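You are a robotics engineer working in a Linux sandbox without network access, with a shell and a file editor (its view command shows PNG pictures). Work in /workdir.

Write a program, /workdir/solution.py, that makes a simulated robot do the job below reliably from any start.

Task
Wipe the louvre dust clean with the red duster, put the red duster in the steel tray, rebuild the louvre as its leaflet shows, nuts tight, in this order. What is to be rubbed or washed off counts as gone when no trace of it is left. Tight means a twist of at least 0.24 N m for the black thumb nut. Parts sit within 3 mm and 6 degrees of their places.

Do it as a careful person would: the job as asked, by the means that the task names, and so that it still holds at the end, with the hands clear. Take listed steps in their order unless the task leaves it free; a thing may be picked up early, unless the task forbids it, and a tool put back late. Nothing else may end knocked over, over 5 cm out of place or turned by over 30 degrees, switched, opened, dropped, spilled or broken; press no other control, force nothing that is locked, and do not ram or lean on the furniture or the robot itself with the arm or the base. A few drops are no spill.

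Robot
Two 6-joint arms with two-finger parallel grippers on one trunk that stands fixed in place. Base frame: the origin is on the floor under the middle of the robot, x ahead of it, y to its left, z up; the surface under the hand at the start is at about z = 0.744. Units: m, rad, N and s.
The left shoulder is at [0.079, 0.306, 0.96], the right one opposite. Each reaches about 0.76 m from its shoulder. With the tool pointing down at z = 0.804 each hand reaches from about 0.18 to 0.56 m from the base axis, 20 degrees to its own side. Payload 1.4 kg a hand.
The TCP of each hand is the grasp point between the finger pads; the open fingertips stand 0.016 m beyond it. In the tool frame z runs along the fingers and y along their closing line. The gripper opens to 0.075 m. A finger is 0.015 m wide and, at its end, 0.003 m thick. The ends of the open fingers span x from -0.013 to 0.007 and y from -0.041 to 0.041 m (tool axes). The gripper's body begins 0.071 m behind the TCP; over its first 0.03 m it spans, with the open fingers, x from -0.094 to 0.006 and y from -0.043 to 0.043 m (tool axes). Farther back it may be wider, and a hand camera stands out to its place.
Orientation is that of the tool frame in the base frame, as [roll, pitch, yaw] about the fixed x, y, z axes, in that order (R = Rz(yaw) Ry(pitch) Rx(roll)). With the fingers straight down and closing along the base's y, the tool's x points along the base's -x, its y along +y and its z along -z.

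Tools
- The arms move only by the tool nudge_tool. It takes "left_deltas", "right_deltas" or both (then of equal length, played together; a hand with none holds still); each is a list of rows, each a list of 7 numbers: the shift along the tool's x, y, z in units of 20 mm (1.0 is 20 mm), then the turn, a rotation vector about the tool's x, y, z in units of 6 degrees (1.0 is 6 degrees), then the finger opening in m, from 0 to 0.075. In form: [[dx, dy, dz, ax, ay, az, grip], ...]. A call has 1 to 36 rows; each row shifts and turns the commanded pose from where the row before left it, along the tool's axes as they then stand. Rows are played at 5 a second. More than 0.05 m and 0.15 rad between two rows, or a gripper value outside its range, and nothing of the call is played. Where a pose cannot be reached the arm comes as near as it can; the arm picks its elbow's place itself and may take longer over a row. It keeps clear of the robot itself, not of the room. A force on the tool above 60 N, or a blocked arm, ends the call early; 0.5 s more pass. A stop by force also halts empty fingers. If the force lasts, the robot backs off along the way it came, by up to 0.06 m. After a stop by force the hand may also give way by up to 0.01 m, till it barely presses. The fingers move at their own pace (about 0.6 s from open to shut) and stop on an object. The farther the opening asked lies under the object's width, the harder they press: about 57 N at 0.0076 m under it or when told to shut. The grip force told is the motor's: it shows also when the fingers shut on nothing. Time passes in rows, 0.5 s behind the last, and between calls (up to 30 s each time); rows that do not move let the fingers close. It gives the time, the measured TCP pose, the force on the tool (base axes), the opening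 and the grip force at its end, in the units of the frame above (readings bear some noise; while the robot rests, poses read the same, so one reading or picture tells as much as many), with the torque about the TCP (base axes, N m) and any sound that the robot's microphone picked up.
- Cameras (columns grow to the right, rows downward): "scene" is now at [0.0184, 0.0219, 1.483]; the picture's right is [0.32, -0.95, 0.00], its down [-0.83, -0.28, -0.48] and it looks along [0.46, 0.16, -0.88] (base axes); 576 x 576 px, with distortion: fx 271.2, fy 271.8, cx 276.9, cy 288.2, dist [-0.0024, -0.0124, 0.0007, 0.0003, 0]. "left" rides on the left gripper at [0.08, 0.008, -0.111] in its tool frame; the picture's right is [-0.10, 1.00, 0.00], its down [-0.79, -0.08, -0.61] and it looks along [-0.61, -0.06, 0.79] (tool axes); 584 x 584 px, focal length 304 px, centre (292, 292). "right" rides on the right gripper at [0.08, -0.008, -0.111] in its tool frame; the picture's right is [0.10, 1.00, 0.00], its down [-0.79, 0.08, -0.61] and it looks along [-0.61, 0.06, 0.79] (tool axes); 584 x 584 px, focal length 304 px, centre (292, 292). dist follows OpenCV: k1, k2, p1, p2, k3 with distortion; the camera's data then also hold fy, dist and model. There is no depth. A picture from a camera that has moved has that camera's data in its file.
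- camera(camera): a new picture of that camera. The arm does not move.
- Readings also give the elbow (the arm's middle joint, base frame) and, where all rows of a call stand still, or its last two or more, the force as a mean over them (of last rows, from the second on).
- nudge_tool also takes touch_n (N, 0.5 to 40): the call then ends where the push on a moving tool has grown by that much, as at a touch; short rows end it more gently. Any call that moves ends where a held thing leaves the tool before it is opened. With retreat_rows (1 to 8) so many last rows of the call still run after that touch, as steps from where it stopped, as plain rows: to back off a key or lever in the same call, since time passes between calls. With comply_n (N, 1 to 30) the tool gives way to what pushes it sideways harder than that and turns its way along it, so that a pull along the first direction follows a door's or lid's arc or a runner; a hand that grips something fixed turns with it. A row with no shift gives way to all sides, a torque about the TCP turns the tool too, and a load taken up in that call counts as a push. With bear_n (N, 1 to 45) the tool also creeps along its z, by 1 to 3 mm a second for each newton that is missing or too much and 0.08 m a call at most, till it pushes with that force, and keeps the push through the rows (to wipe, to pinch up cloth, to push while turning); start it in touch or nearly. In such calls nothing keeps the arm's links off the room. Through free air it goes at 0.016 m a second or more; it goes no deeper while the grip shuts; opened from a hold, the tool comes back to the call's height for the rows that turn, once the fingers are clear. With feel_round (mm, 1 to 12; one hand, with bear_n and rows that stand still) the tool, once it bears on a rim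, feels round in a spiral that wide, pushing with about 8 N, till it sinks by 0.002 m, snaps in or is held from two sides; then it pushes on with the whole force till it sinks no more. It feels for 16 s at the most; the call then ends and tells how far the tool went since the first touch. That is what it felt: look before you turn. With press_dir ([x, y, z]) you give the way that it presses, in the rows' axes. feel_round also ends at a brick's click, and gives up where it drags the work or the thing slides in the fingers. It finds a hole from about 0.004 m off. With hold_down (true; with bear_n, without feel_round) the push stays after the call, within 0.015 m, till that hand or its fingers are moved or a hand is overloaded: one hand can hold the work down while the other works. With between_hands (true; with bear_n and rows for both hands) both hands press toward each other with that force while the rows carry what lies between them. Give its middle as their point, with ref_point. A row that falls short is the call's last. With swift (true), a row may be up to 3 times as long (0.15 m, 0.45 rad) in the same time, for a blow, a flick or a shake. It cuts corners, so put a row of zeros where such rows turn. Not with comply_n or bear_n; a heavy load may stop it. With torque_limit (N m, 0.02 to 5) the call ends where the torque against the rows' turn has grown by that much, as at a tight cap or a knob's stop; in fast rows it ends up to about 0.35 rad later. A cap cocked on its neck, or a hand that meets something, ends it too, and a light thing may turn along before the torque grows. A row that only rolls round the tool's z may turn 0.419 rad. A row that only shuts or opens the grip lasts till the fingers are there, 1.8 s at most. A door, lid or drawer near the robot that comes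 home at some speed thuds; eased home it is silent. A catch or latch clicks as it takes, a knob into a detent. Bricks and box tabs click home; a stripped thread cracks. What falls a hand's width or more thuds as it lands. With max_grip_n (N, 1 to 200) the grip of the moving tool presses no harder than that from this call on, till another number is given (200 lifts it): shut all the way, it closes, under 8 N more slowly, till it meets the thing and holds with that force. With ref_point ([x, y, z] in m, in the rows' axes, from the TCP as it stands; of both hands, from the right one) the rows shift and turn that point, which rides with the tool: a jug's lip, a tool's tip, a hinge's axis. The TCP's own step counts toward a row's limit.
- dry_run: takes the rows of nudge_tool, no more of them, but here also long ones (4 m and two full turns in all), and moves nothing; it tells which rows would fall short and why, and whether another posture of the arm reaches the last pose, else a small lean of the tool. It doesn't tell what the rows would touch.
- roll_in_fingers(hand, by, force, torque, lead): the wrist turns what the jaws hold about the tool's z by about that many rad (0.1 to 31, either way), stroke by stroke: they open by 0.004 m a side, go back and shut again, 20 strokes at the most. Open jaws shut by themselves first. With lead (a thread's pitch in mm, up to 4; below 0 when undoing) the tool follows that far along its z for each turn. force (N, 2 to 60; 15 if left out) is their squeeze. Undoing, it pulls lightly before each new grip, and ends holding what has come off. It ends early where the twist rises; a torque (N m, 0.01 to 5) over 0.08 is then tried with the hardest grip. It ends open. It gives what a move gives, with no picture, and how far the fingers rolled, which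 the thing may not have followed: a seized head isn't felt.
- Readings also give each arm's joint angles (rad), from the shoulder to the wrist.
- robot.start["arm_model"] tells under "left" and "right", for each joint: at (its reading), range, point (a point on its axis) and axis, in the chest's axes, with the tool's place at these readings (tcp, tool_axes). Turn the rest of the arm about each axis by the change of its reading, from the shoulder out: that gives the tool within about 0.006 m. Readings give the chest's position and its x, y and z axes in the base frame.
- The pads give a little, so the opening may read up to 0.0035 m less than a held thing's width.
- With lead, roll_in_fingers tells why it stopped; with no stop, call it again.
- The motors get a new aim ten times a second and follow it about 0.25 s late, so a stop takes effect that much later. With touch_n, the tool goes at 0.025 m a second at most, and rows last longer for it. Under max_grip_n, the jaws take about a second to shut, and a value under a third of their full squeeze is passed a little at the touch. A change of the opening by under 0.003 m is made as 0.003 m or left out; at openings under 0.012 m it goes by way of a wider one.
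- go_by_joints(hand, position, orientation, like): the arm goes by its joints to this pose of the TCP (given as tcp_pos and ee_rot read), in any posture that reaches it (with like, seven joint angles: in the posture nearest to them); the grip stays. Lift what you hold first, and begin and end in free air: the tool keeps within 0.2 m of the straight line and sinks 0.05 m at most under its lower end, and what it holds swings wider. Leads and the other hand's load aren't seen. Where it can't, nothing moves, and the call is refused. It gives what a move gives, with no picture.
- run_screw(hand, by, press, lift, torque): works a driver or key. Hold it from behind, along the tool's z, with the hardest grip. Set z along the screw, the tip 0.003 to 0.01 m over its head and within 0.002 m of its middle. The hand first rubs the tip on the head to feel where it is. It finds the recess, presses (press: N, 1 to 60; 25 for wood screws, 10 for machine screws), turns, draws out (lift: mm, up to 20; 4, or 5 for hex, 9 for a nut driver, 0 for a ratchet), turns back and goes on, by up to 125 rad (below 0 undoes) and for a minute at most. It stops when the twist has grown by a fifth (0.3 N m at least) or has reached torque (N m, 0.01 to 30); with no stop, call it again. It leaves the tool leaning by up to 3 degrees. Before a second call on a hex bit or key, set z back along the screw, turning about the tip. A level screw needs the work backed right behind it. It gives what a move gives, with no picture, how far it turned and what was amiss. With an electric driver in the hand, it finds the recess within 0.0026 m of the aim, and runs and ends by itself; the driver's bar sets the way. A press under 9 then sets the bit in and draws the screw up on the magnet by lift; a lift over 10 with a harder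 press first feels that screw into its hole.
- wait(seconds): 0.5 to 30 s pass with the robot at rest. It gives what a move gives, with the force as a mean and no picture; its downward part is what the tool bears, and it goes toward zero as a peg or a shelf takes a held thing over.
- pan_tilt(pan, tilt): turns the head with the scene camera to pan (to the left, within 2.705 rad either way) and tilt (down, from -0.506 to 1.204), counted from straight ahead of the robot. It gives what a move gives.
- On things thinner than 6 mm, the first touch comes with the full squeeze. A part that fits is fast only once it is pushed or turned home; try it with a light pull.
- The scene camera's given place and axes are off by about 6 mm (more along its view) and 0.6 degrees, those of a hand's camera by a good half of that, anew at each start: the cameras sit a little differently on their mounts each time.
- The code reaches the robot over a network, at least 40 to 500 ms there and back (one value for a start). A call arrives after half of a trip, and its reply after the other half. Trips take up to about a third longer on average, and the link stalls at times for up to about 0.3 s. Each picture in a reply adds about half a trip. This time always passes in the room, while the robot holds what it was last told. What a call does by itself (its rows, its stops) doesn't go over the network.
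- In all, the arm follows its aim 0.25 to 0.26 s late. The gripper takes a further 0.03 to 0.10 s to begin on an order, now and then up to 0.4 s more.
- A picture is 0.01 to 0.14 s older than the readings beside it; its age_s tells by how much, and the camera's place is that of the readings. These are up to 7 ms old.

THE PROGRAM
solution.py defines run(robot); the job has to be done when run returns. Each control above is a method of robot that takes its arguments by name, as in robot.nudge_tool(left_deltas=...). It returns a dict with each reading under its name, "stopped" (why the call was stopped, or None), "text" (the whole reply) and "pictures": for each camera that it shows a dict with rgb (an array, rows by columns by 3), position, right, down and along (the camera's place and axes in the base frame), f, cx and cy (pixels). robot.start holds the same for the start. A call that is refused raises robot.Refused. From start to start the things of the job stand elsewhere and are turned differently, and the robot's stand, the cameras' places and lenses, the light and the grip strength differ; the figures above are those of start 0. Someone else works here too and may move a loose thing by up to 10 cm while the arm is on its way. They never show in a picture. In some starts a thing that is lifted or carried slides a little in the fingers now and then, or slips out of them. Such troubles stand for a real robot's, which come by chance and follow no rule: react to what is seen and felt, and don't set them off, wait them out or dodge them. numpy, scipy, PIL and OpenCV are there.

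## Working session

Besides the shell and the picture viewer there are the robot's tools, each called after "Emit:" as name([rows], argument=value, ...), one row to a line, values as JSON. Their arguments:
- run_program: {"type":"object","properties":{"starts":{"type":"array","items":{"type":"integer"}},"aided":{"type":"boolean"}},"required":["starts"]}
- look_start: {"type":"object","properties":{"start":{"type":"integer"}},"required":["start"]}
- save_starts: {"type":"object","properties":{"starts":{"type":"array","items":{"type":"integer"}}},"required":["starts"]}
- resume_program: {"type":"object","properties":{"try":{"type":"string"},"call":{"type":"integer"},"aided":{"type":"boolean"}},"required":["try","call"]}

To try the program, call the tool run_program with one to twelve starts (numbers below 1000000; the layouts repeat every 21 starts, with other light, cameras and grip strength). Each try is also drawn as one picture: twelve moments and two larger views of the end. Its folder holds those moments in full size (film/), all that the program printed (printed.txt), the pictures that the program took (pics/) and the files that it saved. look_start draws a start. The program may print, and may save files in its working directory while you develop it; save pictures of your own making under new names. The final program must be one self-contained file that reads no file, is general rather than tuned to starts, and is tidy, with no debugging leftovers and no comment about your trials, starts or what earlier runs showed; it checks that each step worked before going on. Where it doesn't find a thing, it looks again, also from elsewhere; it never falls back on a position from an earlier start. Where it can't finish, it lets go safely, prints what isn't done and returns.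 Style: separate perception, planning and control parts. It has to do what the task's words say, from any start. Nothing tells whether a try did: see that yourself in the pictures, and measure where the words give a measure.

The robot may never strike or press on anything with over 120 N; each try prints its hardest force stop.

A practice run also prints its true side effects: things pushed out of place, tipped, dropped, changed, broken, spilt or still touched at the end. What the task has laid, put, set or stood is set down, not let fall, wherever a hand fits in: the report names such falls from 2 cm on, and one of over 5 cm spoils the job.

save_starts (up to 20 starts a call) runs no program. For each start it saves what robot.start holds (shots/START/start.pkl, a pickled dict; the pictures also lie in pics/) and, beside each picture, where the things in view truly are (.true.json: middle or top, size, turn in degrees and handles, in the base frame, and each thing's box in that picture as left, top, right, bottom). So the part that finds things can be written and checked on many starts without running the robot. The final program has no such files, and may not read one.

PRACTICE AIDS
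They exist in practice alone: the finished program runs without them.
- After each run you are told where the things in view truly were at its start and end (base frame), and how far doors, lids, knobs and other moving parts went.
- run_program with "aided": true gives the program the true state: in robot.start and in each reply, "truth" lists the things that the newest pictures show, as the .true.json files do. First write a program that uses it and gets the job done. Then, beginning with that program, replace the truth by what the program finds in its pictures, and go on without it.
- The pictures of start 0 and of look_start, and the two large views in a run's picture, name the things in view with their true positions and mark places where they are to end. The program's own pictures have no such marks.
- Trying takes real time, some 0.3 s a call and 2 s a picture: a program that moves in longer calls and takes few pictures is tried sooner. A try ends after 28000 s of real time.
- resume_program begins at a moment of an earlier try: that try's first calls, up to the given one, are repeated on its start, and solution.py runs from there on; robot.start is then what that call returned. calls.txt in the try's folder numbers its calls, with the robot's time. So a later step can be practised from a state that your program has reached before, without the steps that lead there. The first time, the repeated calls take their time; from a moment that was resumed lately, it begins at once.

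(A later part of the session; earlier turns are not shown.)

```bash
cd /workdir && ls shots/0 shots/0/pics runs/004_start15 | head -20; head -5 runs/009_start0/calls.txt | cut -c1-200
cat > src/65_grasps.py <<'E'


# ======================================================================================================
# Planning: how to hold a part
# ======================================================================================================


class Grip:
    """How one kind of part may be held: how far from its middle, how deep, with how much room, how hard."""

    PAD = np.array([-0.5, 0, 11]) * MM
    TILTS = np.arange(0, 36, 5) * DEG

    def __init__(self, part, offsets, depth, room, force, turns=2):
        self.part, self.depth, self.force = part, depth * MM, force
        self.opening = part.size[1] + room * MM
        self.turns = pose(rotation=rot_about(2, np.arange(turns) * 2 * np.pi / turns))
        self.offsets, self.tilts = grid(np.array(offsets) * MM, self.TILTS)
        self.costs = 2 * (self.tilts - 8 * DEG) ** 2 + np.abs(self.offsets - self.offsets[0]) / 0.04

    def holds(self, roll=0.0):
        """The tool's poses in the part's axes."""
        axes = tool_axes(0.0, self.tilts, roll)
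        tips = np.vstack(Hand.fingers(Hand.FINGER_BLOCKS[0], self.part.size[1]))
        position = np.outer(self.offsets, [-1, 0, 0]) - axes @ self.PAD
        position[:, 2] = -self.depth - (axes @ tips.T)[:, 2].min(1)
        return pose(position, axes)


GRIPS = {grip.part: grip for grip in (
    Grip(VANE, (28, 15, 0), 16, 15, 30), Grip(BAR, (70, 98, 42), 13, 15, 45), Grip(STRIP, (76, 50, 124), 8, 14, 50),
    Grip(NUT, (0,), 11, 12, 20, turns=24))}
HOVER = 0.06


def hand_costs(room, calibration, tools, opening, without):
    """How awkward it is to come down to each tool pose; infinite where it cannot be done."""
    flat = tools.reshape(-1, 4, 4)
    joints = calibration.rough_joints(np.stack([flat, raised(flat, HOVER)]))
    slack = calibration.kinematics.slack(joints).min(0)
    reached = (slack > 0.03) & (norm(place_of(flat)[:, :2] - place_of(calibration.root)[:2]) > 0.16)
    costs = np.where(reached, 1.5 * soft(-slack, -0.25, 0) ** 2 + 0.2 * joints[0, :, 5] ** 2, np.inf)
    if reached.any():
        gaps = np.min([room.clearance(raised(flat[reached], height), opening, without, table=False)
                       for height in (0, 0.015, HOVER)], 0)
        costs[reached] += np.where(gaps > 0.0005, 3 * soft(-gaps, -0.007, 0) ** 2, np.inf)
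    return costs.reshape(tools.shape[:-2])


class Grasp:
    """The best way for one arm to take a thing so that it can be set down at one of the goals."""

    def __init__(self, room, arm, thing, goals, rolls=(0.0,)):
        self.arm, self.thing, self.grip, self.cost = arm, thing, GRIPS[thing.part], np.inf
        grip = self.grip
        goals = (np.array(goals)[:, None] @ grip.turns).reshape(-1, 4, 4)
        there = hand_costs(room, arm.calibration, goals[:, None] @ grip.holds(), thing.part.size[1] + 0.008, [thing])
        for roll in rolls:
            holds = grip.holds(roll)
            here = hand_costs(room, arm.calibration, (thing.place @ grip.turns)[:, None] @ holds, grip.opening, [thing])
            costs = here.min(0) + there.min(0) + grip.costs + 8 * abs(roll)
            best = costs.argmin()
            if costs[best] < self.cost:
                self.cost, self.hold, self.roll = costs[best], holds[best], roll
                self.turn, self.goal = grip.turns[here[:, best].argmin()], goals[there[:, best].argmin()]
E
python - <<'E'
import re
s=open('/workdir/src/70_arm.py').read()
a=s.index('    def line(self');s=s[:a]+'''    def line(self, tool, step=0.005):
        """Rows along a straight line to a true pose, each joint's aim leading by as much as it lags."""
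        way = untwist(inv(self.tool) @ tool)
        count = int(max(norm(way[3:]) / step, norm(way[:3]) / (6 * step))) + 1
        joints = self.calibration.joints(blend(self.tool, tool, np.arange(1, count + 1) / count))
        return joints + self.lag * np.clip((joints[-1] - self.q) / 0.006, -1, 1)

    def glide(self, tool, grip=None, step=0.005):
        """Moves straight to a true pose through free air, and learns from where the joints come to rest."""
        way = self.calibration.joints(tool) - self.q
        self.play(self.line(tool, step), grip)
        short = (self.calibration.joints(tool) - self.q) * np.sign(way)
        self.lag = np.clip(self.lag + 0.25 * np.clip(short, -0.006, 0.006) * (np.abs(way) > 0.025), 0.5 * self.LAG, 1.8 * self.LAG)

    def miss(self, tool):
        """From a true pose to the tool's own: turn and shift, in the room's axes."""
        return np.r_[rotvec(self.tool[:3, :3] @ tool[:3, :3].T), place_of(self.tool) - place_of(tool)]

    def settle(self, tool, tolerance=0.0007, tries=4):
        """Rocks the joints that move the tool sideways, ever less, until they rest where this pose wants them."""
        joints = self.calibration.joints(tool)
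        for _ in range(tries):
            aside = untwist(inv(tool) @ self.calibration.tool(np.where(self.ROCKING, self.q, joints)))
            if norm(aside[3:]) + 0.06 * norm(aside[:3]) < tolerance:
                break
            middle = np.where(self.ROCKING, joints, self.aimed_joints)
            self.play(middle + np.outer(self.SETTLING, self.ROCKING))

    def set_fingers(self, opening, force=200):
        self.play([self.aimed_joints], opening, max_grip_n=force)
'''
s=s.replace("ROCKING = np.array([0.6, 1, 1, -1, 1, 1])","LAG = np.array([5, 13, 8, 7, 8, 8]) * 0.001\n    ROCKING = np.array([0.6, 0, 0, 0, 1, 1])")
s=s.replace("self.calibration, self.whites, self.parked = None, [], False","self.calibration, self.whites, self.parked, self.lag = None, [], False, self.LAG")
open('/workdir/src/70_arm.py','w').write(s)
E
cat >> dev/log.py <<'E'
class _Pk(_pk.Pickler):
    def persistent_id(s,o):
        if isinstance(o,Spy): return 'ROBOT'
        if isinstance(o,Grip): return 'GRIPS[%s]'%s.persistent_id(o.part)
        if isinstance(o,(type,Part,Shape)):
            for k,v in globals().items():
                if v is o and (not isinstance(o,type) or o.__module__==Box.__module__): return k
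def checkpoint(obj,robot,name=''):
    with open(f'state{_N[0]}.pkl','wb') as f: _Pk(f,2).dump((obj,robot.truth))
    LOG('=== CHECKPOINT',name,'t',getattr(robot,'last',robot.start)['t'],'real',round(_time.time()-_T0))
def restore(robot):
    if 'RESUME' not in globals(): return None
    class U(_pk.Unpickler):
        def persistent_load(s,k): return robot if k=='ROBOT' else eval(k)
    obj,robot.truth=U(open(f'/workdir/runs/{RESUME[0]}/state{RESUME[1]}.pkl','rb')).load();_N[0]=RESUME[1];return obj
def truth_things(robot,c):
    d=[t for t in robot.truth.values() if t['name']=='louvre dust'][0];c.Fi=inv(flat_pose(*d['centre'],wrap((d['yaw']+90)*DEG,np.pi))@pose([-0.135,0,-0.0005]))
    out=[]
    for t in robot.truth.values():
        k={'washed vane':(VANE,-0.0025),'tie bar':(BAR,TABLE+0.016),'trim strip':(STRIP,TABLE+0.018),'black thumb nut':(NUT,TABLE+0.013)}.get(t['name'])
        if k:
            T=c.Fi@flat_pose(*t['centre'],(t.get('yaw',0)+90*(k[0] is VANE))*DEG);T[2,3]=k[1];out.append(Thing(k[0],T))
    return out
def TRUE(robot,c,name,near=None):
    ts=[(apply(c.Fi,[t['centre']])[0],t) for t in robot.last.get('truth',[]) if name in t['name'] and 'centre' in t]
    if near is not None: ts=sorted(ts,key=lambda x:norm(x[0]-near))[:1]
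    return [((p*1000).round(1).tolist(),round(wrap(t.get('yaw',0)+yaw_of(c.Fi)/DEG,360),1),t.get('tilt')) for p,t in ts]
E
cat > dev/e8.py <<'E'
def in_hand(thing,arm):
    T=inv(arm.tool)@thing.place;y=np.array([0,np.sign(T[1,1]),0]);x=T[:3,0]*[1,0,1];x/=norm(x)
    return pose(place_of(T)*[1,0,1],np.c_[x,y,np.cross(x,y)])
def pick(robot,c,thing,goals):
    g=min((Grasp(c.room,a,thing,goals) for a in c.arms[:1]),key=lambda g:g.cost);a=g.arm;c.use(a)
    thing.place=thing.place@g.turn;LOG('grasp',thing.part.name,round(g.cost,2),TL(thing.place@g.hold),'->',TL(g.goal@g.hold))
    a.play(c.way_to(a,a.calibration.joints(raised(thing.place@g.hold,HOVER)),grip=0.075),0.075)
    p=c.picture(a);f=Fit(p,thing.part,thing.place,spread((.1,.1,2 if thing.part is not NUT else .01),(4,4,.7)),screens=[t.box() for t in c.room.things if t is not thing])
    LOG('fit',f.matched,f.seen,f.total,f.motion*SC);thing.place=flat_pose(*place_of(f.place),yaw_of(f.place));T=thing.place@g.hold
    pre=raised(T,g.grip.depth+0.008);a.glide(pre,g.grip.opening,0.01);a.settle(pre,0.0015);a.glide(T);LOG('down',a.miss(T)*SC)
    if abs(a.miss(T)[5])>0.0015: a.glide(T);LOG('down',a.miss(T)*SC)
    held=in_hand(thing,a);a.set_fingers(0,g.grip.force);LOG('closed',a.opening,a.squeeze,a.miss(T)*SC,'lag',a.lag*1000)
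    a.glide(raised(T,HOVER),step=0.01);LOG('lifted',a.opening,a.squeeze);c.room.things.remove(thing)
    return g,held
def put(robot,c,g,held,clear,press=0.006,tones=None):
    a,thing=g.arm,g.thing;T=g.goal@inv(held);load=apply(held,thing.part.skin())
    a.play(c.way_to(a,a.calibration.joints(raised(T,clear+0.03)),load))
    a.glide(raised(T,clear+0.008));p=c.picture(a)
    f=Fit(p,thing.part,a.tool@held,spread((.3,.5,.3),(2,.4,.5)),tones=tones);LOG('held',f.matched,f.seen,f.total,f.motion*SC,'true',TRUE(robot,c,thing.part.name,place_of(f.place)),'mine',P6(f.place@pose([0,0,-thing.part.size[2]/2])))
    if f.share>0.5: held=inv(a.tool)@f.place
    T=g.goal@inv(held);a.settle(raised(T,clear+0.008));LOG('settled',a.miss(T)*SC)
    a.glide(raised(T,clear-0.004));LOG('entering',a.miss(T)*SC,a.force)
    a.play(a.line(raised(T,-press)),may_stop=True);LOG('down',a.miss(T)*SC,a.force,a.opening)
    for r in(0.005,0.009):
        if a.miss(T)[5]>0.0015:
            ang=np.arange(16)*2*np.pi/7;rad=r*np.r_[np.linspace(0.6,1,12),.8,.6,.4,0]
            a.play(a.calibration.joints(shifted(T,np.c_[rad*np.cos(ang),rad*np.sin(ang),np.full(16,a.miss(T)[5]-0.012)])),may_stop=True);LOG('wiggled',a.miss(T)*SC,a.force)
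            a.play(a.line(raised(T,-press)),may_stop=True);LOG('down',a.miss(T)*SC,a.force,a.opening)
    c.picture(a);LOG('true',TRUE(robot,c,thing.part.name,place_of(g.goal)))
    return T
def release(robot,c,g,T):
    a,thing=g.arm,g.thing
    a.play([a.q]);a.set_fingers(thing.part.size[1]+0.009);a.glide(raised(T,0.035),step=0.01);a.glide(raised(T,HOVER),0.075,0.01)
    thing.place,thing.fitted=g.goal,True;c.room.things.append(thing);p=c.picture(a)
    f=Fit(p,thing.part,g.goal,spread((.5,1,.5),(1,1,2)));LOG('placed',f.matched,f.seen,f.total,f.motion*SC,'true',TRUE(robot,c,thing.part.name,place_of(g.goal)))
def setup(robot):
    c=Workplace(robot);L,R=c.arms;c.clear_view()
    c.room.holders=[Box.between(-0.16,0.3,-0.6,0.6,-0.04,0.01)];c.use(L)
    for u,v in((0,0.42),(0.25,0.35)): c.look(L,np.array([(u+a,v+b,TABLE) for a in(-.13,.13) for b in(-.13,.13)]),nearest=0.3)
    c.room.things=truth_things(robot,c);c.room.holders=[]
    for t in c.room.things:
        for x,s,z in {VANE:[(0.057,(0.014,0.06,0.02),-0.015)],STRIP:[(0.1,(0.016,0.05,0.012),-0.006)]}.get(t.part,[]):
            c.room.holders+=[Box(t.place@pose([k*x,0,z]),s) for k in(-1,1)]
    LOG([(t.part.name,P6(t.place)) for t in c.room.things if t.part is NUT]);return c
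def run(robot):
    robot=Spy(robot)
    try: main(robot,restore(robot) or setup(robot))
    except Exception: LOG(_tb.format_exc());print(_tb.format_exc()[-300:])
    dump(robot)
E
cat > dev/m1.py <<'E'
def main(robot,c):
    checkpoint(c,robot,'setup')
    for k in(5,6):
        t=min([t for t in c.room.all_of(VANE) if t.place[1,3]>0],key=lambda t:t.place[1,3])
        g,held=pick(robot,c,t,[pose([0,SLOTS[k],0])]);release(robot,c,g,put(robot,c,g,held,0.026));checkpoint(c,robot,'vane')
    t=min(c.room.all_of(STRIP),key=lambda t:t.place[1,3])
    g,held=pick(robot,c,t,[flat_pose(-0.087,0,0.006,np.pi/2)]);release(robot,c,g,put(robot,c,g,held,0.02));checkpoint(c,robot,'strip')
    t=min(c.room.all_of(NUT),key=lambda t:norm(place_of(t.place)))
    g,held=pick(robot,c,t,[pose([*STUDS[2],0.019])]);T=put(robot,c,g,held,0.014);checkpoint((c,g,held,T),robot,'nut')
E
python dev/build.py log.py e8.py m1.py
```

```text
runs/004_start15:
calls.txt
film.png
printed.txt
snap001_scene.pkl
snap002_left.pkl
snap003_left.pkl
snap004_left.pkl
snap005_left.pkl
snap006_left.pkl
snap007_left.pkl
snap008_left.pkl
snap009_left.pkl
snap010_left.pkl
snap011_left.pkl
snap012_left.pkl
snap013_left.pkl
snap014_left.pkl
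snap015_left.pkl
snap016_left.pkl
1 2.6 s pan_tilt
2 8.0 s nudge_tool
3 11.8 s nudge_tool
4 11.9 s camera
5 16.1 s nudge_tool
```

Emit:
run_program(starts=[0], aided=true)

```text
start 0: the program ran to its end; ended at 36 s after 18 calls; force stops 0; side effects: none; picture: runs/010_start0/film.png
truly, at the start (base frame, m): red duster middle [0.542, -0.106, 0.755], its own corners [[0.494, 0.003, 0.748], [0.482, -0.106, 0.744], [0.627, -0.159, 0.745], [0.552, -0.115, 0.749]], 45% lying open; louvre dust middle [0.522, 0.227, 0.78], turned -97.0 degrees; steel tray top [0.347, -0.193, 0.748], turned -98.0 degrees; washed vane middle [0.418, 0.567, 0.765], turned -102.0 degrees; washed vane middle [0.413, 0.541, 0.765], turned -102.0 degrees; washed vane middle [0.408, 0.516, 0.765], turned -102.0 degrees; washed vane middle [0.402, 0.49, 0.765], turned -102.0 degrees; washed vane middle [0.397, 0.465, 0.765], turned -102.0 degrees; washed vane middle [0.319, 0.019, 0.765], turned -104.0 degrees; washed vane middle [0.313, -0.006, 0.765], turned -104.0 degrees; washed vane middle [0.307, -0.032, 0.765], turned -104.0 degrees; washed vane middle [0.3, -0.057, 0.765], turned -104.0 degrees; tie bar middle [0.592, 0.211, 0.752], turned -95.0 degrees; trim strip middle [0.558, 0.709, 0.759], turned 4.0 degrees; trim strip middle [0.562, 0.649, 0.759], turned 4.0 degrees; black thumb nut middle [0.422, 0.317, 0.75], turned 9.0 degrees
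truly, at the end (base frame, m): red duster middle [0.542, -0.106, 0.755], its own corners [[0.494, 0.003, 0.748], [0.482, -0.106, 0.744], [0.627, -0.159, 0.745], [0.552, -0.115, 0.749]], 45% lying open; louvre dust middle [0.522, 0.227, 0.78], turned -97.0 degrees; steel tray top [0.347, -0.193, 0.748], turned -98.0 degrees; washed vane middle [0.418, 0.567, 0.765], turned -102.0 degrees; washed vane middle [0.413, 0.541, 0.765], turned -102.0 degrees; washed vane middle [0.408, 0.516, 0.765], turned -102.0 degrees; washed vane middle [0.402, 0.49, 0.765], turned -102.0 degrees; washed vane middle [0.397, 0.465, 0.765], turned -102.0 degrees; washed vane middle [0.319, 0.019, 0.765], turned -104.0 degrees; washed vane middle [0.313, -0.006, 0.765], turned -104.0 degrees; washed vane middle [0.307, -0.032, 0.765], turned -104.0 degrees; washed vane middle [0.3, -0.057, 0.765], turned -104.0 degrees; tie bar middle [0.592, 0.211, 0.752], turned -95.0 degrees; trim strip middle [0.558, 0.709, 0.759], turned 4.0 degrees; trim strip middle [0.562, 0.649, 0.759], turned 4.0 degrees; black thumb nut middle [0.422, 0.317, 0.75], turned 9.0 degrees
 checkpoint(c,robot,'setup')
    ~~~~~~~~~~^^^^^^^^^^^^^^^^^
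  File "solution.py", line 1343, in checkpoint
    LOG('=== CHECKPOINT',name,'t',getattr(robot,'last',robot.start)['t'],'real',round(_time.time()-_T0))
                                  ~~~~~~~~~~~~~~~~~~~~~~~~~~~~~~~~~^^^^^
KeyError: 't'
```

```bash
cd /workdir && cat $(ls -d runs/* | tail -1)/log.txt | grep -v '] pic ' | cut -c1-330
```

```text
[18] [('thumb nut', array([ 24.8,  77.1, -23. ,  16. ]))]
[18] Traceback (most recent call last):
  File "solution.py", line 1409, in run
    try: main(robot,restore(robot) or setup(robot))
         ~~~~^^^^^^^^^^^^^^^^^^^^^^^^^^^^^^^^^^^^^^
  File "solution.py", line 1415, in main
    checkpoint(c,robot,'setup')
    ~~~~~~~~~~^^^^^^^^^^^^^^^^^
  File "solution.py", line 1343, in checkpoint
    LOG('=== CHECKPOINT',name,'t',getattr(robot,'last',robot.start)['t'],'real',round(_time.time()-_T0))
                                  ~~~~~~~~~~~~~~~~~~~~~~~~~~~~~~~~~^^^^^
KeyError: 't'
```

```bash
cd /workdir && ls shots/0 shots/0/pics | head; sed -i "s/getattr(robot,'last',robot.start)\['t'\]/getattr(robot,'last',robot.start).get('time')/" dev/log.py && python -c "
import pickle;s=pickle.load(open('shots/0/start.pkl','rb'));print(list(s))"; python dev/build.py log.py e8.py m1.py "RESUME=('010_start0',18)"
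```

```text
shots/0:
pics
start.pkl

shots/0/pics:
000_left.json
000_left.png
000_left.true.json
000_right.json
000_right.png
['stopped', 'text', 't', 'left_tcp_pos', 'left_ee_rot', 'left_wrist_force', 'left_moment', 'left_gripper_width', 'left_gripper_force', 'left_joint angles', 'left_elbow', 'right_tcp_pos', 'right_ee_rot', 'right_wrist_force', 'right_moment', 'right_gripper_width', 'right_gripper_force', 'right_joint angles', 'right_elbow', 'chest position', 'chest axes', 'head pan, tilt', 'pictures', 'arm_model']
```

Emit:
resume_program(try="010_start0", call=18, aided=true)

```text
start 0: the program ran to its end; ended at 36 s after 0 calls; force stops 0; side effects: none; picture: runs/011_start0/film.png
truly, at the start (base frame, m): red duster middle [0.542, -0.106, 0.755], its own corners [[0.494, 0.003, 0.748], [0.482, -0.106, 0.744], [0.627, -0.159, 0.745], [0.552, -0.115, 0.749]], 45% lying open; louvre dust middle [0.522, 0.227, 0.78], turned -97.0 degrees; steel tray top [0.347, -0.193, 0.748], turned -98.0 degrees; washed vane middle [0.418, 0.567, 0.765], turned -102.0 degrees; washed vane middle [0.413, 0.541, 0.765], turned -102.0 degrees; washed vane middle [0.408, 0.516, 0.765], turned -102.0 degrees; washed vane middle [0.402, 0.49, 0.765], turned -102.0 degrees; washed vane middle [0.397, 0.465, 0.765], turned -102.0 degrees; washed vane middle [0.319, 0.019, 0.765], turned -104.0 degrees; washed vane middle [0.313, -0.006, 0.765], turned -104.0 degrees; washed vane middle [0.307, -0.032, 0.765], turned -104.0 degrees; washed vane middle [0.3, -0.057, 0.765], turned -104.0 degrees; tie bar middle [0.592, 0.211, 0.752], turned -95.0 degrees; trim strip middle [0.558, 0.709, 0.759], turned 4.0 degrees; trim strip middle [0.562, 0.649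, 0.759], turned 4.0 degrees; black thumb nut middle [0.422, 0.317, 0.75], turned 9.0 degrees
truly, at the end (base frame, m): red duster middle [0.542, -0.106, 0.755], its own corners [[0.494, 0.003, 0.748], [0.482, -0.106, 0.744], [0.627, -0.159, 0.745], [0.552, -0.115, 0.749]], 45% lying open; louvre dust middle [0.522, 0.227, 0.78], turned -97.0 degrees; steel tray top [0.347, -0.193, 0.748], turned -98.0 degrees; washed vane middle [0.418, 0.567, 0.765], turned -102.0 degrees; washed vane middle [0.413, 0.541, 0.765], turned -102.0 degrees; washed vane middle [0.408, 0.516, 0.765], turned -102.0 degrees; washed vane middle [0.402, 0.49, 0.765], turned -102.0 degrees; washed vane middle [0.397, 0.465, 0.765], turned -102.0 degrees; washed vane middle [0.319, 0.019, 0.765], turned -104.0 degrees; washed vane middle [0.313, -0.006, 0.765], turned -104.0 degrees; washed vane middle [0.307, -0.032, 0.765], turned -104.0 degrees; washed vane middle [0.3, -0.057, 0.765], turned -104.0 degrees; tie bar middle [0.592, 0.211, 0.752], turned -95.0 degrees; trim strip middle [0.558, 0.709, 0.759], turned 4.0 degrees; trim strip middle [0.562, 0.649, 0.759], turned 4.0 degrees; black thumb nut middle [0.422, 0.317, 0.75], turned 9.0 degrees
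^^^^^^^^^^^
  File "solution.py", line 1343, in checkpoint
    LOG('=== CHECKPOINT',name,'t',getattr(robot,'last',robot.start).get('time'),'real',round(_time.time()-_T0))
                                  ^^^^^^^^^^^^^^^^^^^^^^^^^^^^^^^^^^^^^
AttributeError: 'function' object has no attribute 'get'
```

```bash
cd /workdir && ls -d runs/* | tail -1; cat $(ls -d runs/* | tail -1)/log.txt | grep -v '] pic ' | cut -c1-330
```

```text
runs/011_start0
[18] Traceback (most recent call last):
  File "solution.py", line 1409, in run
    try: main(robot,restore(robot) or setup(robot))
         ~~~~^^^^^^^^^^^^^^^^^^^^^^^^^^^^^^^^^^^^^^
  File "solution.py", line 1415, in main
    checkpoint(c,robot,'setup')
    ~~~~~~~~~~^^^^^^^^^^^^^^^^^
  File "solution.py", line 1343, in checkpoint
    LOG('=== CHECKPOINT',name,'t',getattr(robot,'last',robot.start).get('time'),'real',round(_time.time()-_T0))
                                  ^^^^^^^^^^^^^^^^^^^^^^^^^^^^^^^^^^^^^
AttributeError: 'function' object has no attribute 'get'
```

```bash
cd /workdir && python - <<'E'
s=open('dev/log.py').read()
s=s.replace("s.truth={};s.note(robot.start)","s.truth={};s.t=0;s.last=robot.start;s.note(robot.start)").replace("getattr(robot,'last',robot.start).get('time')","robot.t")
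s=s.replace("    def note(s,r):\n","    def note(s,r):\n        s.t=r.get('t',s.t)\n")
open('dev/log.py','w').write(s)
E
python dev/build.py log.py e8.py m1.py "RESUME=('010_start0',18)"
cat > lg <<'E'
#!/bin/bash
# lg [run-prefix] : log without picture lines
d=$(ls -d /workdir/runs/$1* | tail -1); echo $d; grep -v '] pic ' $d/log.txt | sed -E 's/ +/ /g; s/\[ /[/g' | cut -c1-${W:-260}
E
chmod +x lg
```

```text
(no output)
```

Emit:
resume_program(try="010_start0", call=18, aided=true)

```text
start 0: the program ran to its end; ended at 163 s after 79 calls; force stops 0; side effects: louvre nut0 is still touched; picture: runs/012_start0/film.png
truly, at the start (base frame, m): red duster middle [0.542, -0.106, 0.755], its own corners [[0.494, 0.003, 0.748], [0.482, -0.106, 0.744], [0.627, -0.159, 0.745], [0.552, -0.115, 0.749]], 45% lying open; louvre dust middle [0.522, 0.227, 0.78], turned -97.0 degrees; steel tray top [0.347, -0.193, 0.748], turned -98.0 degrees; washed vane middle [0.418, 0.567, 0.765], turned -102.0 degrees; washed vane middle [0.413, 0.541, 0.765], turned -102.0 degrees; washed vane middle [0.408, 0.516, 0.765], turned -102.0 degrees; washed vane middle [0.402, 0.49, 0.765], turned -102.0 degrees; washed vane middle [0.397, 0.465, 0.765], turned -102.0 degrees; washed vane middle [0.319, 0.019, 0.765], turned -104.0 degrees; washed vane middle [0.313, -0.006, 0.765], turned -104.0 degrees; washed vane middle [0.307, -0.032, 0.765], turned -104.0 degrees; washed vane middle [0.3, -0.057, 0.765], turned -104.0 degrees; tie bar middle [0.592, 0.211, 0.752], turned -95.0 degrees; trim strip middle [0.558, 0.709, 0.759], turned 4.0 degrees; trim strip middle [0.562, 0.649, 0.759], turned 4.0 degrees; black thumb nut middle [0.422, 0.317, 0.75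], turned 9.0 degrees
truly, at the end (base frame, m): red duster middle [0.542, -0.106, 0.755], its own corners [[0.494, 0.003, 0.748], [0.482, -0.106, 0.744], [0.627, -0.159, 0.745], [0.552, -0.115, 0.749]], 45% lying open; louvre dust middle [0.522, 0.227, 0.78], turned -97.0 degrees; steel tray top [0.347, -0.193, 0.748], turned -98.0 degrees; washed vane middle [0.418, 0.565, 0.765], turned -102.0 degrees; washed vane middle [0.413, 0.54, 0.765], turned -102.0 degrees; washed vane middle [0.407, 0.514, 0.765], turned -102.0 degrees; washed vane middle [0.383, 0.187, 0.767], turned -97.0 degrees; washed vane middle [0.387, 0.215, 0.767], turned -97.0 degrees; washed vane middle [0.319, 0.019, 0.765], turned -104.0 degrees; washed vane middle [0.313, -0.006, 0.765], turned -104.0 degrees; washed vane middle [0.307, -0.032, 0.765], turned -104.0 degrees; washed vane middle [0.3, -0.057, 0.765], turned -104.0 degrees; tie bar middle [0.592, 0.211, 0.752], turned -95.0 degrees; trim strip middle [0.558, 0.709, 0.759], turned 4.0 degrees; trim strip middle [0.305, 0.252, 0.793], turned -96.0 degrees; black thumb nut middle [0.321, 0.4, 0.798], turned 100.0 degrees
```

```bash
cd /workdir && ./lg
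```

```text
/workdir/runs/012_start0
[18] === CHECKPOINT setup t 35.8 real 0
[18] grasp vane 0.09 [-47.4 223.6 -0.7] yaw -5.0 tilt 5.0 roll 0.0 -> [-29.5 -28. 1.8] yaw -0.0 tilt 5.0 roll 0.0
[20] fit 98 150 150 [0.01 -0. -0.14 -0.53 0.65 -0.05]
[22] down [-0.23 0.21 -0.07 -1.2 -0.56 -0.88]
[23] closed 0.0033 30.3 [-0.12 0.08 -0.06 -1.51 -0.41 -2.1 ] lag [5. 11.62 7.1 7.14 8. 8. ]
[24] lifted 0.0033 29.8
[27] held 27 45 150 [-0.05 -0.25 -0.12 -0.27 0.08 -0.08] true [([1.4, -27.5, 20.5], np.float64(-90.0), 1)] mine [-0.5 -26.8 19.6 0.2]
[29] settled [0.02 0.27 -0.13 -2.43 0.19 29.84]
[30] entering [-0.03 -0.24 -0.02 -0.35 0.13 20.89] [-1. 0.4 0.6]
[31] down [-0.02 -0.48 -0.13 0.02 -0.48 -1.57] [-0.8 0.1 4.7] 0.0033
[32] true [([2.5, -28.4, -12.5], np.float64(-90.0), 0)]
[37] placed 95 150 150 [0.02 0.82 -0.06 0.81 -0.31 -0.64] true [([2.5, -28.4, -12.5], np.float64(-90.0), 0)]
[37] === CHECKPOINT vane t 61.9 real 25
[37] grasp vane 0.11 [-45.5 249. -0.7] yaw -5.0 tilt 5.0 roll 0.0 -> [-29.5 -56. 1.8] yaw -0.0 tilt 5.0 roll 0.0
[39] fit 121 150 150 [0.01 -0. -0.31 -1.28 0.13 0.09]
[41] down [0.25 0.1 0.12 -0.77 -0.15 -0.87]
[42] closed 0.0033 29.4 [0.08 0.11 0.1 -0.88 -0.86 -1.25] lag [5. 12.07 6.48 3.5 8. 8. ]
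[43] lifted 0.0033 30.0
[46] held 30 45 150 [-0.08 -0.23 -0.14 0.91 0.14 -0.07] true [([1.8, -55.6, 19.5], np.float64(-89.0), 1)] mine [-0.6 -54.8 17.9 0.2]
[47] settled [0.3 0.18 0.17 -1.71 0.04 29.86]
[48] entering [0.07 0. -0.08 -0.77 0.32 20.75] [-0.1 -0.1 1.5]
[49] down [0.18 -0.11 0.04 -0.8 0.94 -1.36] [-1.9 0.2 5.3] 0.0033
[50] true [([1.9, -56.6, -12.5], np.float64(-90.0), 0)]
[55] placed 96 150 150 [0.13 0.69 -0.02 0.15 -0.23 -0.5 ] true [([1.9, -56.6, -12.5], np.float64(-90.0), 0)]
[55] === CHECKPOINT vane t 86.9 real 47
[55] grasp trim strip 2.19 [44.5 408.4 -8.9] yaw 11.0 tilt 20.0 roll 0.0 -> [-87. 80.2 15.1] yaw -90.0 tilt 20.0 roll 0.0
[57] fit 177 200 216 [-0. 0.05 -0.68 0.77 0.16 1.35]
[59] down [0.78 -0.52 0.06 0.76 2.84 5.23]
[60] down [0.31 -0.04 -0.03 -0.86 0.72 0.7 ]
[61] closed 0.0281 45.7 [0.19 0. -0.01 -0.18 0. 0.81] lag [5. 13.6 7.27 3.5 8. 8. ]
[62] lifted 0.0281 45.6
[65] held 73 93 216 [0.01 -0.44 -0.38 0.15 -0.19 0.01] true [([-86.8, 1.0, 27.5], np.float64(-90.0), 1)] mine [-89.2 0.9 28.6 -90.3]
[69] settled [0.23 0.89 -0.15 -4.35 0.09 22.63]
[70] entering [-0.39 0.33 0.03 -2.9 -1.53 18.97] [-2.1 -1.1 8.2]
[71] down [-0.28 0.61 -0.06 -3.19 -1.46 16.88] [-3. 0.6 29. ] 0.0281
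[72] wiggled [-0.56 0.33 0.03 -2.02 -2.22 18.39] [-2.8 0.9 15.8]
[73] down [-0.56 0.6 -0.06 -2.68 -2.3 16.4 ] [-3.3 2.2 27.5] 0.0281
[74] wiggled [-0.11 0.25 0.35 0.28 -0.24 5.58] [0.5 0. 0. ]
[75] down [-0.05 0.08 0.52 0.5 0.57 4.57] [-1.1 0.6 17.7] 0.0281
[76] true [([-83.4, -1.6, 13.5], np.float64(-89.0), 4)]
[81] placed 130 202 216 [-0.08 -1.98 0.44 0.56 0.53 8.92] true [([-83.4, -1.6, 13.5], np.float64(-89.0), 4)]
[81] === CHECKPOINT strip t 132.3 real 82
[81] grasp thumb nut 1.45 [23.3 77.1 -16.2] yaw 1.0 tilt 5.0 roll 0.0 -> [-87. 147. 25.8] yaw 90.0 tilt 5.0 roll 0.0
[83] fit 39 44 44 [-0. -0. -0. -1.48 0.34 -0.47]
[85] down [-0.05 0.16 0.1 -0.86 -0.01 -1.01]
[86] closed 0.0224 17.0 [-0.05 0.16 0.33 -0.91 0.38 -0.91] lag [5. 9.02 9.18 8.29 8. 8. ]
[87] lifted 0.0224 16.7
[90] held 21 27 44 [0.01 0.01 0. 0.3 0.1 -0.09] true [([-88.3, 144.9, 33.5], np.float64(105.0), 1)] mine [-89.6 147. 32.3 90.3]
[90] settled [-0.34 0.47 0.26 -2.52 -1.44 19.81]
[91] entering [-0.01 -0.04 -0.21 -1.15 -1.19 11.68] [-0.4 0. 4.1]
[92] down [-0.07 -0.04 -0.1 -1.28 -0.71 10.58] [-4.1 0.3 19. ] 0.0224
[93] wiggled [-0.07 -0.22 -0.23 -0.53 -1.32 10.88] [-2.3 -0.9 12.1]
[94] down [-0.07 -0.22 -0.11 -0.55 -1.02 10.38] [-2.3 -0.8 18.2] 0.0224
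[95] wiggled [0.38 -0.02 0.13 0.15 0.07 3.66] [-0.8 -0.7 5.5]
[96] down [0.33 -0.22 -0.4 0.17 -0.02 2.87] [-0.5 -0.1 11.5] 0.0221
[97] true [([-85.6, 147.2, 18.5], np.float64(107.0), 0)]
[97] === CHECKPOINT nut t 162.8 real 109
```

```bash
cd /workdir && cat > dev/sp.py <<'E'
"""sp.py run n1,n2.. [cols] [scale] [x0,y0,x1,y1] [nofit]: pictures of a run with the part fits drawn."""
from dv import *
run=sys.argv[1]+'*';ns=[int(n) for n in sys.argv[2].split(',')];A=sys.argv[3:]+[None]*4
cols=int(A[0] or 3);sc=float(A[1] or 1);crop=[int(int(x)*sc) for x in (A[2] or '0,0,584,380').split(',')]
P={p.name:p for p in globals().values() if isinstance(p,Part)};ims=[]
for r in data(run)['pics']:
    if r['n'] in ns:
        p=getpic(run,r);o=canvas(p,sc)
        for name,T,m,s in ([] if A[3] else r['fits']):
            W=apply(T,P[name].outline(apply(inv(T),[p.eye])[0])[0]);dots(o,p,W[p.shows(W)],(255,0,0) if m>0.5*s else (255,0,255),sc,10)
        ims.append(label(o[crop[1]:crop[3],crop[0]:crop[2]].copy(),r['n']))
sheet(ims,'a',cols)
E
cat > sp <<'E'
#!/bin/bash
rm -f /workdir/v/a.png; cd /workdir/dev && python sp.py "$@"
E
chmod +x sp; ls runs/012_start0/pics | head -5; ./sp 012 27,32,37,57,65,76,83,90,97 3 1.5 92,0,492,300
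```

```text
025_left.json
025_left.png
027_left.json
027_left.png
036_left.json
file count differs 16 15
```

View /workdir/v/a.png

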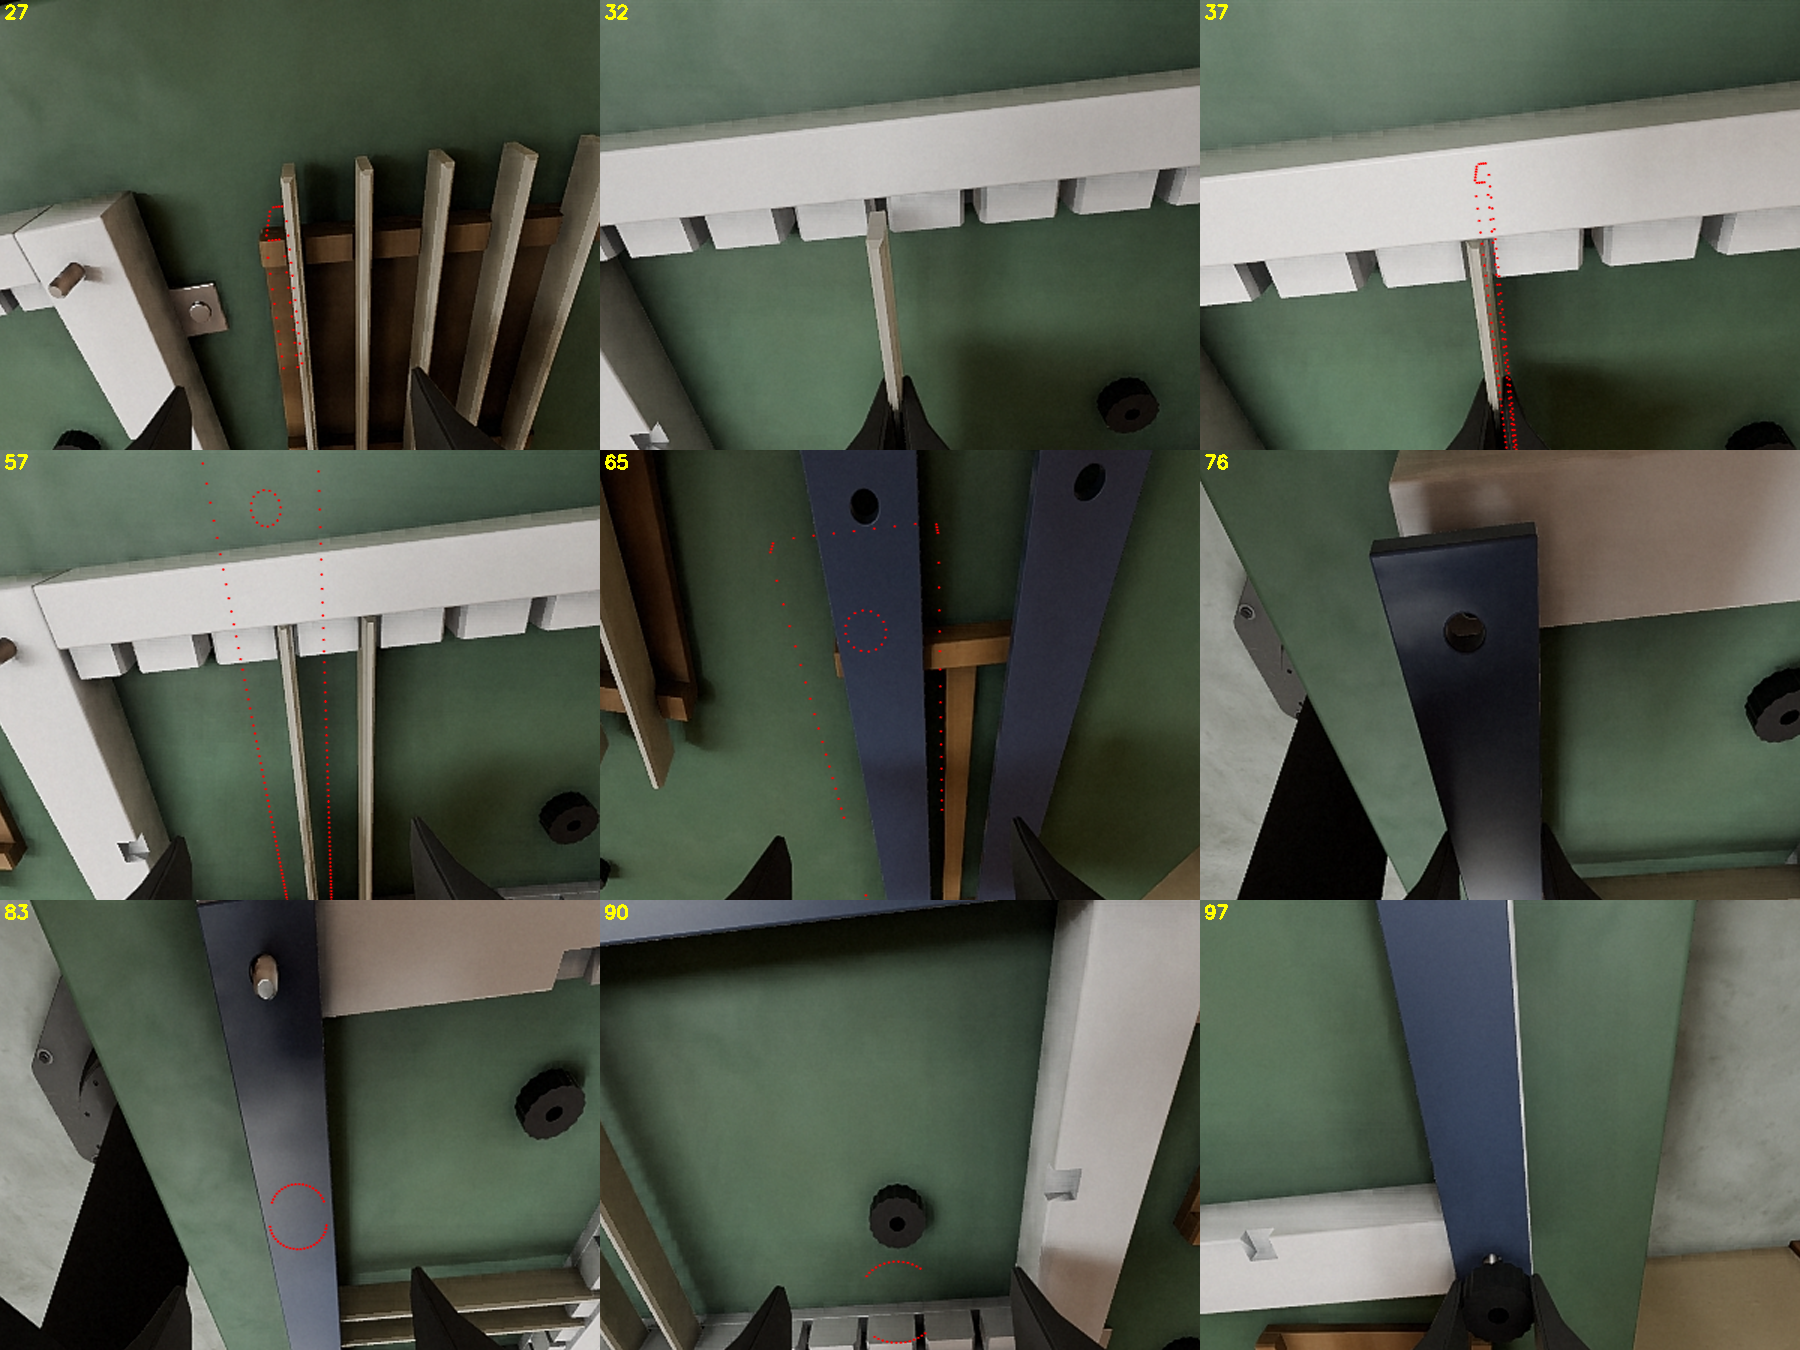

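```bash
cd /workdir && python - <<'E'
s=open('dev/dv.py').read()
s=s.replace("    if len(fs)!=len(live): print('file count differs',len(fs),len(live))\n","    fs=fs[-len(live):]\n")
open('dev/dv.py','w').write(s)
s=open('src/70_arm.py').read()
a=s.index('    def line(self');b=s.index('    def glide')
s=s[:a]+'''    def led(self, tools):
        """Rows through true poses, each joint's aim leading by as much as that joint lags."""
        joints = self.calibration.joints(tools)
        leads = [np.zeros(6)]
        for step in np.diff(np.vstack([self.q, joints]), axis=0):
            leads.append(np.clip(leads[-1] + step / 0.003, -1, 1))
        return joints + self.lag * leads[1:]

    def line(self, tool, step=0.005):
        way = untwist(inv(self.tool) @ tool)
        count = int(max(norm(way[3:]) / step, norm(way[:3]) / (6 * step))) + 1
        return self.led(blend(self.tool, tool, np.arange(1, count + 1) / count))

'''+s[b:]
s=s.replace('''    def set_fingers''','''    def poise(self, tool, point, tolerance, tries=4):
        """Comes down to a pose until a point that rides with the tool is plumb above where it should be."""
        for attempt in range(tries):
            self.glide(raised(tool, 0.018), step=0.008)
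            self.settle(raised(tool, 0.018), tolerance, 2)
            self.glide(tool)
            if norm((apply(self.tool, [point]) - apply(tool, [point]))[0, :2]) < tolerance * (1 + attempt / 4):
                break

    def set_fingers''')
open('src/70_arm.py','w').write(s)
s=open('dev/e8.py').read()
a=s.index("    T=g.goal@inv(held);a.settle");b=s.index("def release")
s=s[:a]+'''    T=g.goal@inv(held);pt=apply(held,[[-0.1485*(thing.part is STRIP),0,-thing.part.size[2]]])[0]
    M=lambda:np.r_[a.miss(T)[:3],(apply(a.tool,[pt])-apply(T,[pt]))[0]]*SC
    W=pose(apply(T,[pt])[0],g.goal[:3,:3]);about=lambda R:W@pose(rotation=R)@inv(W)@T
    E=about(rot_about(1,-1.5*DEG*(thing.part is STRIP)))
    a.poise(raised(E,clear+0.004),pt,0.0006);LOG('poised',M())
    a.glide(raised(E,clear-0.007));LOG('entering',M(),a.force)
    for r in(0.002,0.003,0.004,0.005):
        if M()[5]>(clear-0.0045)*1000:
            ang=np.arange(20)*2*np.pi/8;rad=r*np.r_[np.linspace(0.5,1,16),.8,.6,.4,0]
            a.play(a.led(shifted(E,np.c_[rad*np.cos(ang),rad*np.sin(ang),np.full(20,clear-0.008)])),may_stop=True);LOG('wiggled',M(),a.force)
    a.play(a.line(raised(T,-0.002)),may_stop=True);LOG('down',M(),a.force,a.opening)
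    for r in(1,1.7,2.5):
        if thing.part is STRIP and M()[5]>2.5:
            a.play(a.led(about(rot_about(2,r*DEG*np.sin(np.arange(1,17)*np.pi/8)))),may_stop=True);LOG('swept',M(),a.force)
            c.picture(a);LOG('true',TRUE(robot,c,thing.part.name,place_of(g.goal)))
    c.picture(a);LOG('true',TRUE(robot,c,thing.part.name,place_of(g.goal)))
    return T
'''+s[b:]
s=s.replace("spread((.3,.5,.3),(2,.4,.5))","spread((.3,.5,.1),(2,.4,.5))")
open('dev/e8.py','w').write(s)
s=open('dev/log.py').read()
s=s.replace("round(wrap(t.get('yaw',0)+yaw_of(c.Fi)/DEG,360),1)","round(float(wrap(t.get('yaw',0)+yaw_of(c.Fi)/DEG,360)))")
open('dev/log.py','w').write(s)
E
cat > dev/m2.py <<'E'
def main(robot,c):
    t=min(c.room.all_of(STRIP),key=lambda t:t.place[1,3])
    g,held=pick(robot,c,t,[flat_pose(-0.087,0,0.006,np.pi/2)]);release(robot,c,g,put(robot,c,g,held,0.02));checkpoint(c,robot,'strip')
    t=min(c.room.all_of(NUT),key=lambda t:norm(place_of(t.place)))
    g,held=pick(robot,c,t,[pose([*STUDS[2],0.019])]);T=put(robot,c,g,held,0.014);checkpoint((c,g,held,T),robot,'nut')
    a=g.arm;W=pose([*STUDS[2],0]);about=lambda y:W@pose(rotation=rot_about(2,y))@inv(W)@T
    y0=0
    for k in range(8):
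        z=a.miss(T)[5]
        a.play(a.led(raised(about(np.linspace(y0,-1.6,16)[1:]),z-0.002)),may_stop=True,torque_limit=0.5);LOG('turned',a.miss(about(-1.6))*SC,a.force,a.moment,a.opening)
        a.set_fingers(0.033);c.picture(a);LOG('true',TRUE(robot,c,'nut',place_of(g.goal)))
        y0=0.3;a.play(a.led(raised(about(np.linspace(-1.6,y0,15)[1:]),z)));a.set_fingers(0,20);LOG('regrip',a.miss(about(y0))*SC,a.opening,a.squeeze)
    checkpoint((c,g,held,T),robot,'turned')
E
python dev/build.py log.py e8.py m2.py "RESUME=('012_start0',55)"
```

```text
(no output)
```

Emit:
resume_program(try="012_start0", call=55, aided=true)

```text
start 0: the program ran to its end; ended at 250 s after 90 calls; force stops 0; side effects: louvre nut0 is still touched; picture: runs/013_start0/film.png
truly, at the start (base frame, m): red duster middle [0.542, -0.106, 0.755], its own corners [[0.494, 0.003, 0.748], [0.482, -0.106, 0.744], [0.627, -0.159, 0.745], [0.552, -0.115, 0.749]], 45% lying open; louvre dust middle [0.522, 0.227, 0.78], turned -97.0 degrees; steel tray top [0.347, -0.193, 0.748], turned -98.0 degrees; washed vane middle [0.418, 0.567, 0.765], turned -102.0 degrees; washed vane middle [0.413, 0.541, 0.765], turned -102.0 degrees; washed vane middle [0.408, 0.516, 0.765], turned -102.0 degrees; washed vane middle [0.402, 0.49, 0.765], turned -102.0 degrees; washed vane middle [0.397, 0.465, 0.765], turned -102.0 degrees; washed vane middle [0.319, 0.019, 0.765], turned -104.0 degrees; washed vane middle [0.313, -0.006, 0.765], turned -104.0 degrees; washed vane middle [0.307, -0.032, 0.765], turned -104.0 degrees; washed vane middle [0.3, -0.057, 0.765], turned -104.0 degrees; tie bar middle [0.592, 0.211, 0.752], turned -95.0 degrees; trim strip middle [0.558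, 0.709, 0.759], turned 4.0 degrees; trim strip middle [0.562, 0.649, 0.759], turned 4.0 degrees; black thumb nut middle [0.422, 0.317, 0.75], turned 9.0 degrees
truly, at the end (base frame, m): red duster middle [0.542, -0.106, 0.755], its own corners [[0.494, 0.003, 0.748], [0.482, -0.106, 0.744], [0.627, -0.159, 0.745], [0.552, -0.115, 0.749]], 45% lying open; louvre dust middle [0.522, 0.227, 0.78], turned -97.0 degrees; steel tray top [0.347, -0.193, 0.748], turned -98.0 degrees; washed vane middle [0.418, 0.565, 0.765], turned -102.0 degrees; washed vane middle [0.413, 0.54, 0.765], turned -102.0 degrees; washed vane middle [0.407, 0.514, 0.765], turned -102.0 degrees; washed vane middle [0.383, 0.187, 0.767], turned -97.0 degrees; washed vane middle [0.387, 0.215, 0.767], turned -97.0 degrees; washed vane middle [0.319, 0.019, 0.765], turned -104.0 degrees; washed vane middle [0.313, -0.006, 0.765], turned -104.0 degrees; washed vane middle [0.307, -0.032, 0.765], turned -104.0 degrees; washed vane middle [0.3, -0.057, 0.765], turned -104.0 degrees; tie bar middle [0.592, 0.211, 0.752], turned -95.0 degrees; trim strip middle [0.558, 0.709, 0.759], turned 4.0 degrees; trim strip middle [0.304, 0.252, 0.793], turned -96.0 degrees; black thumb nut middle [0.321, 0.4, 0.796], turned -32.0 degrees
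```

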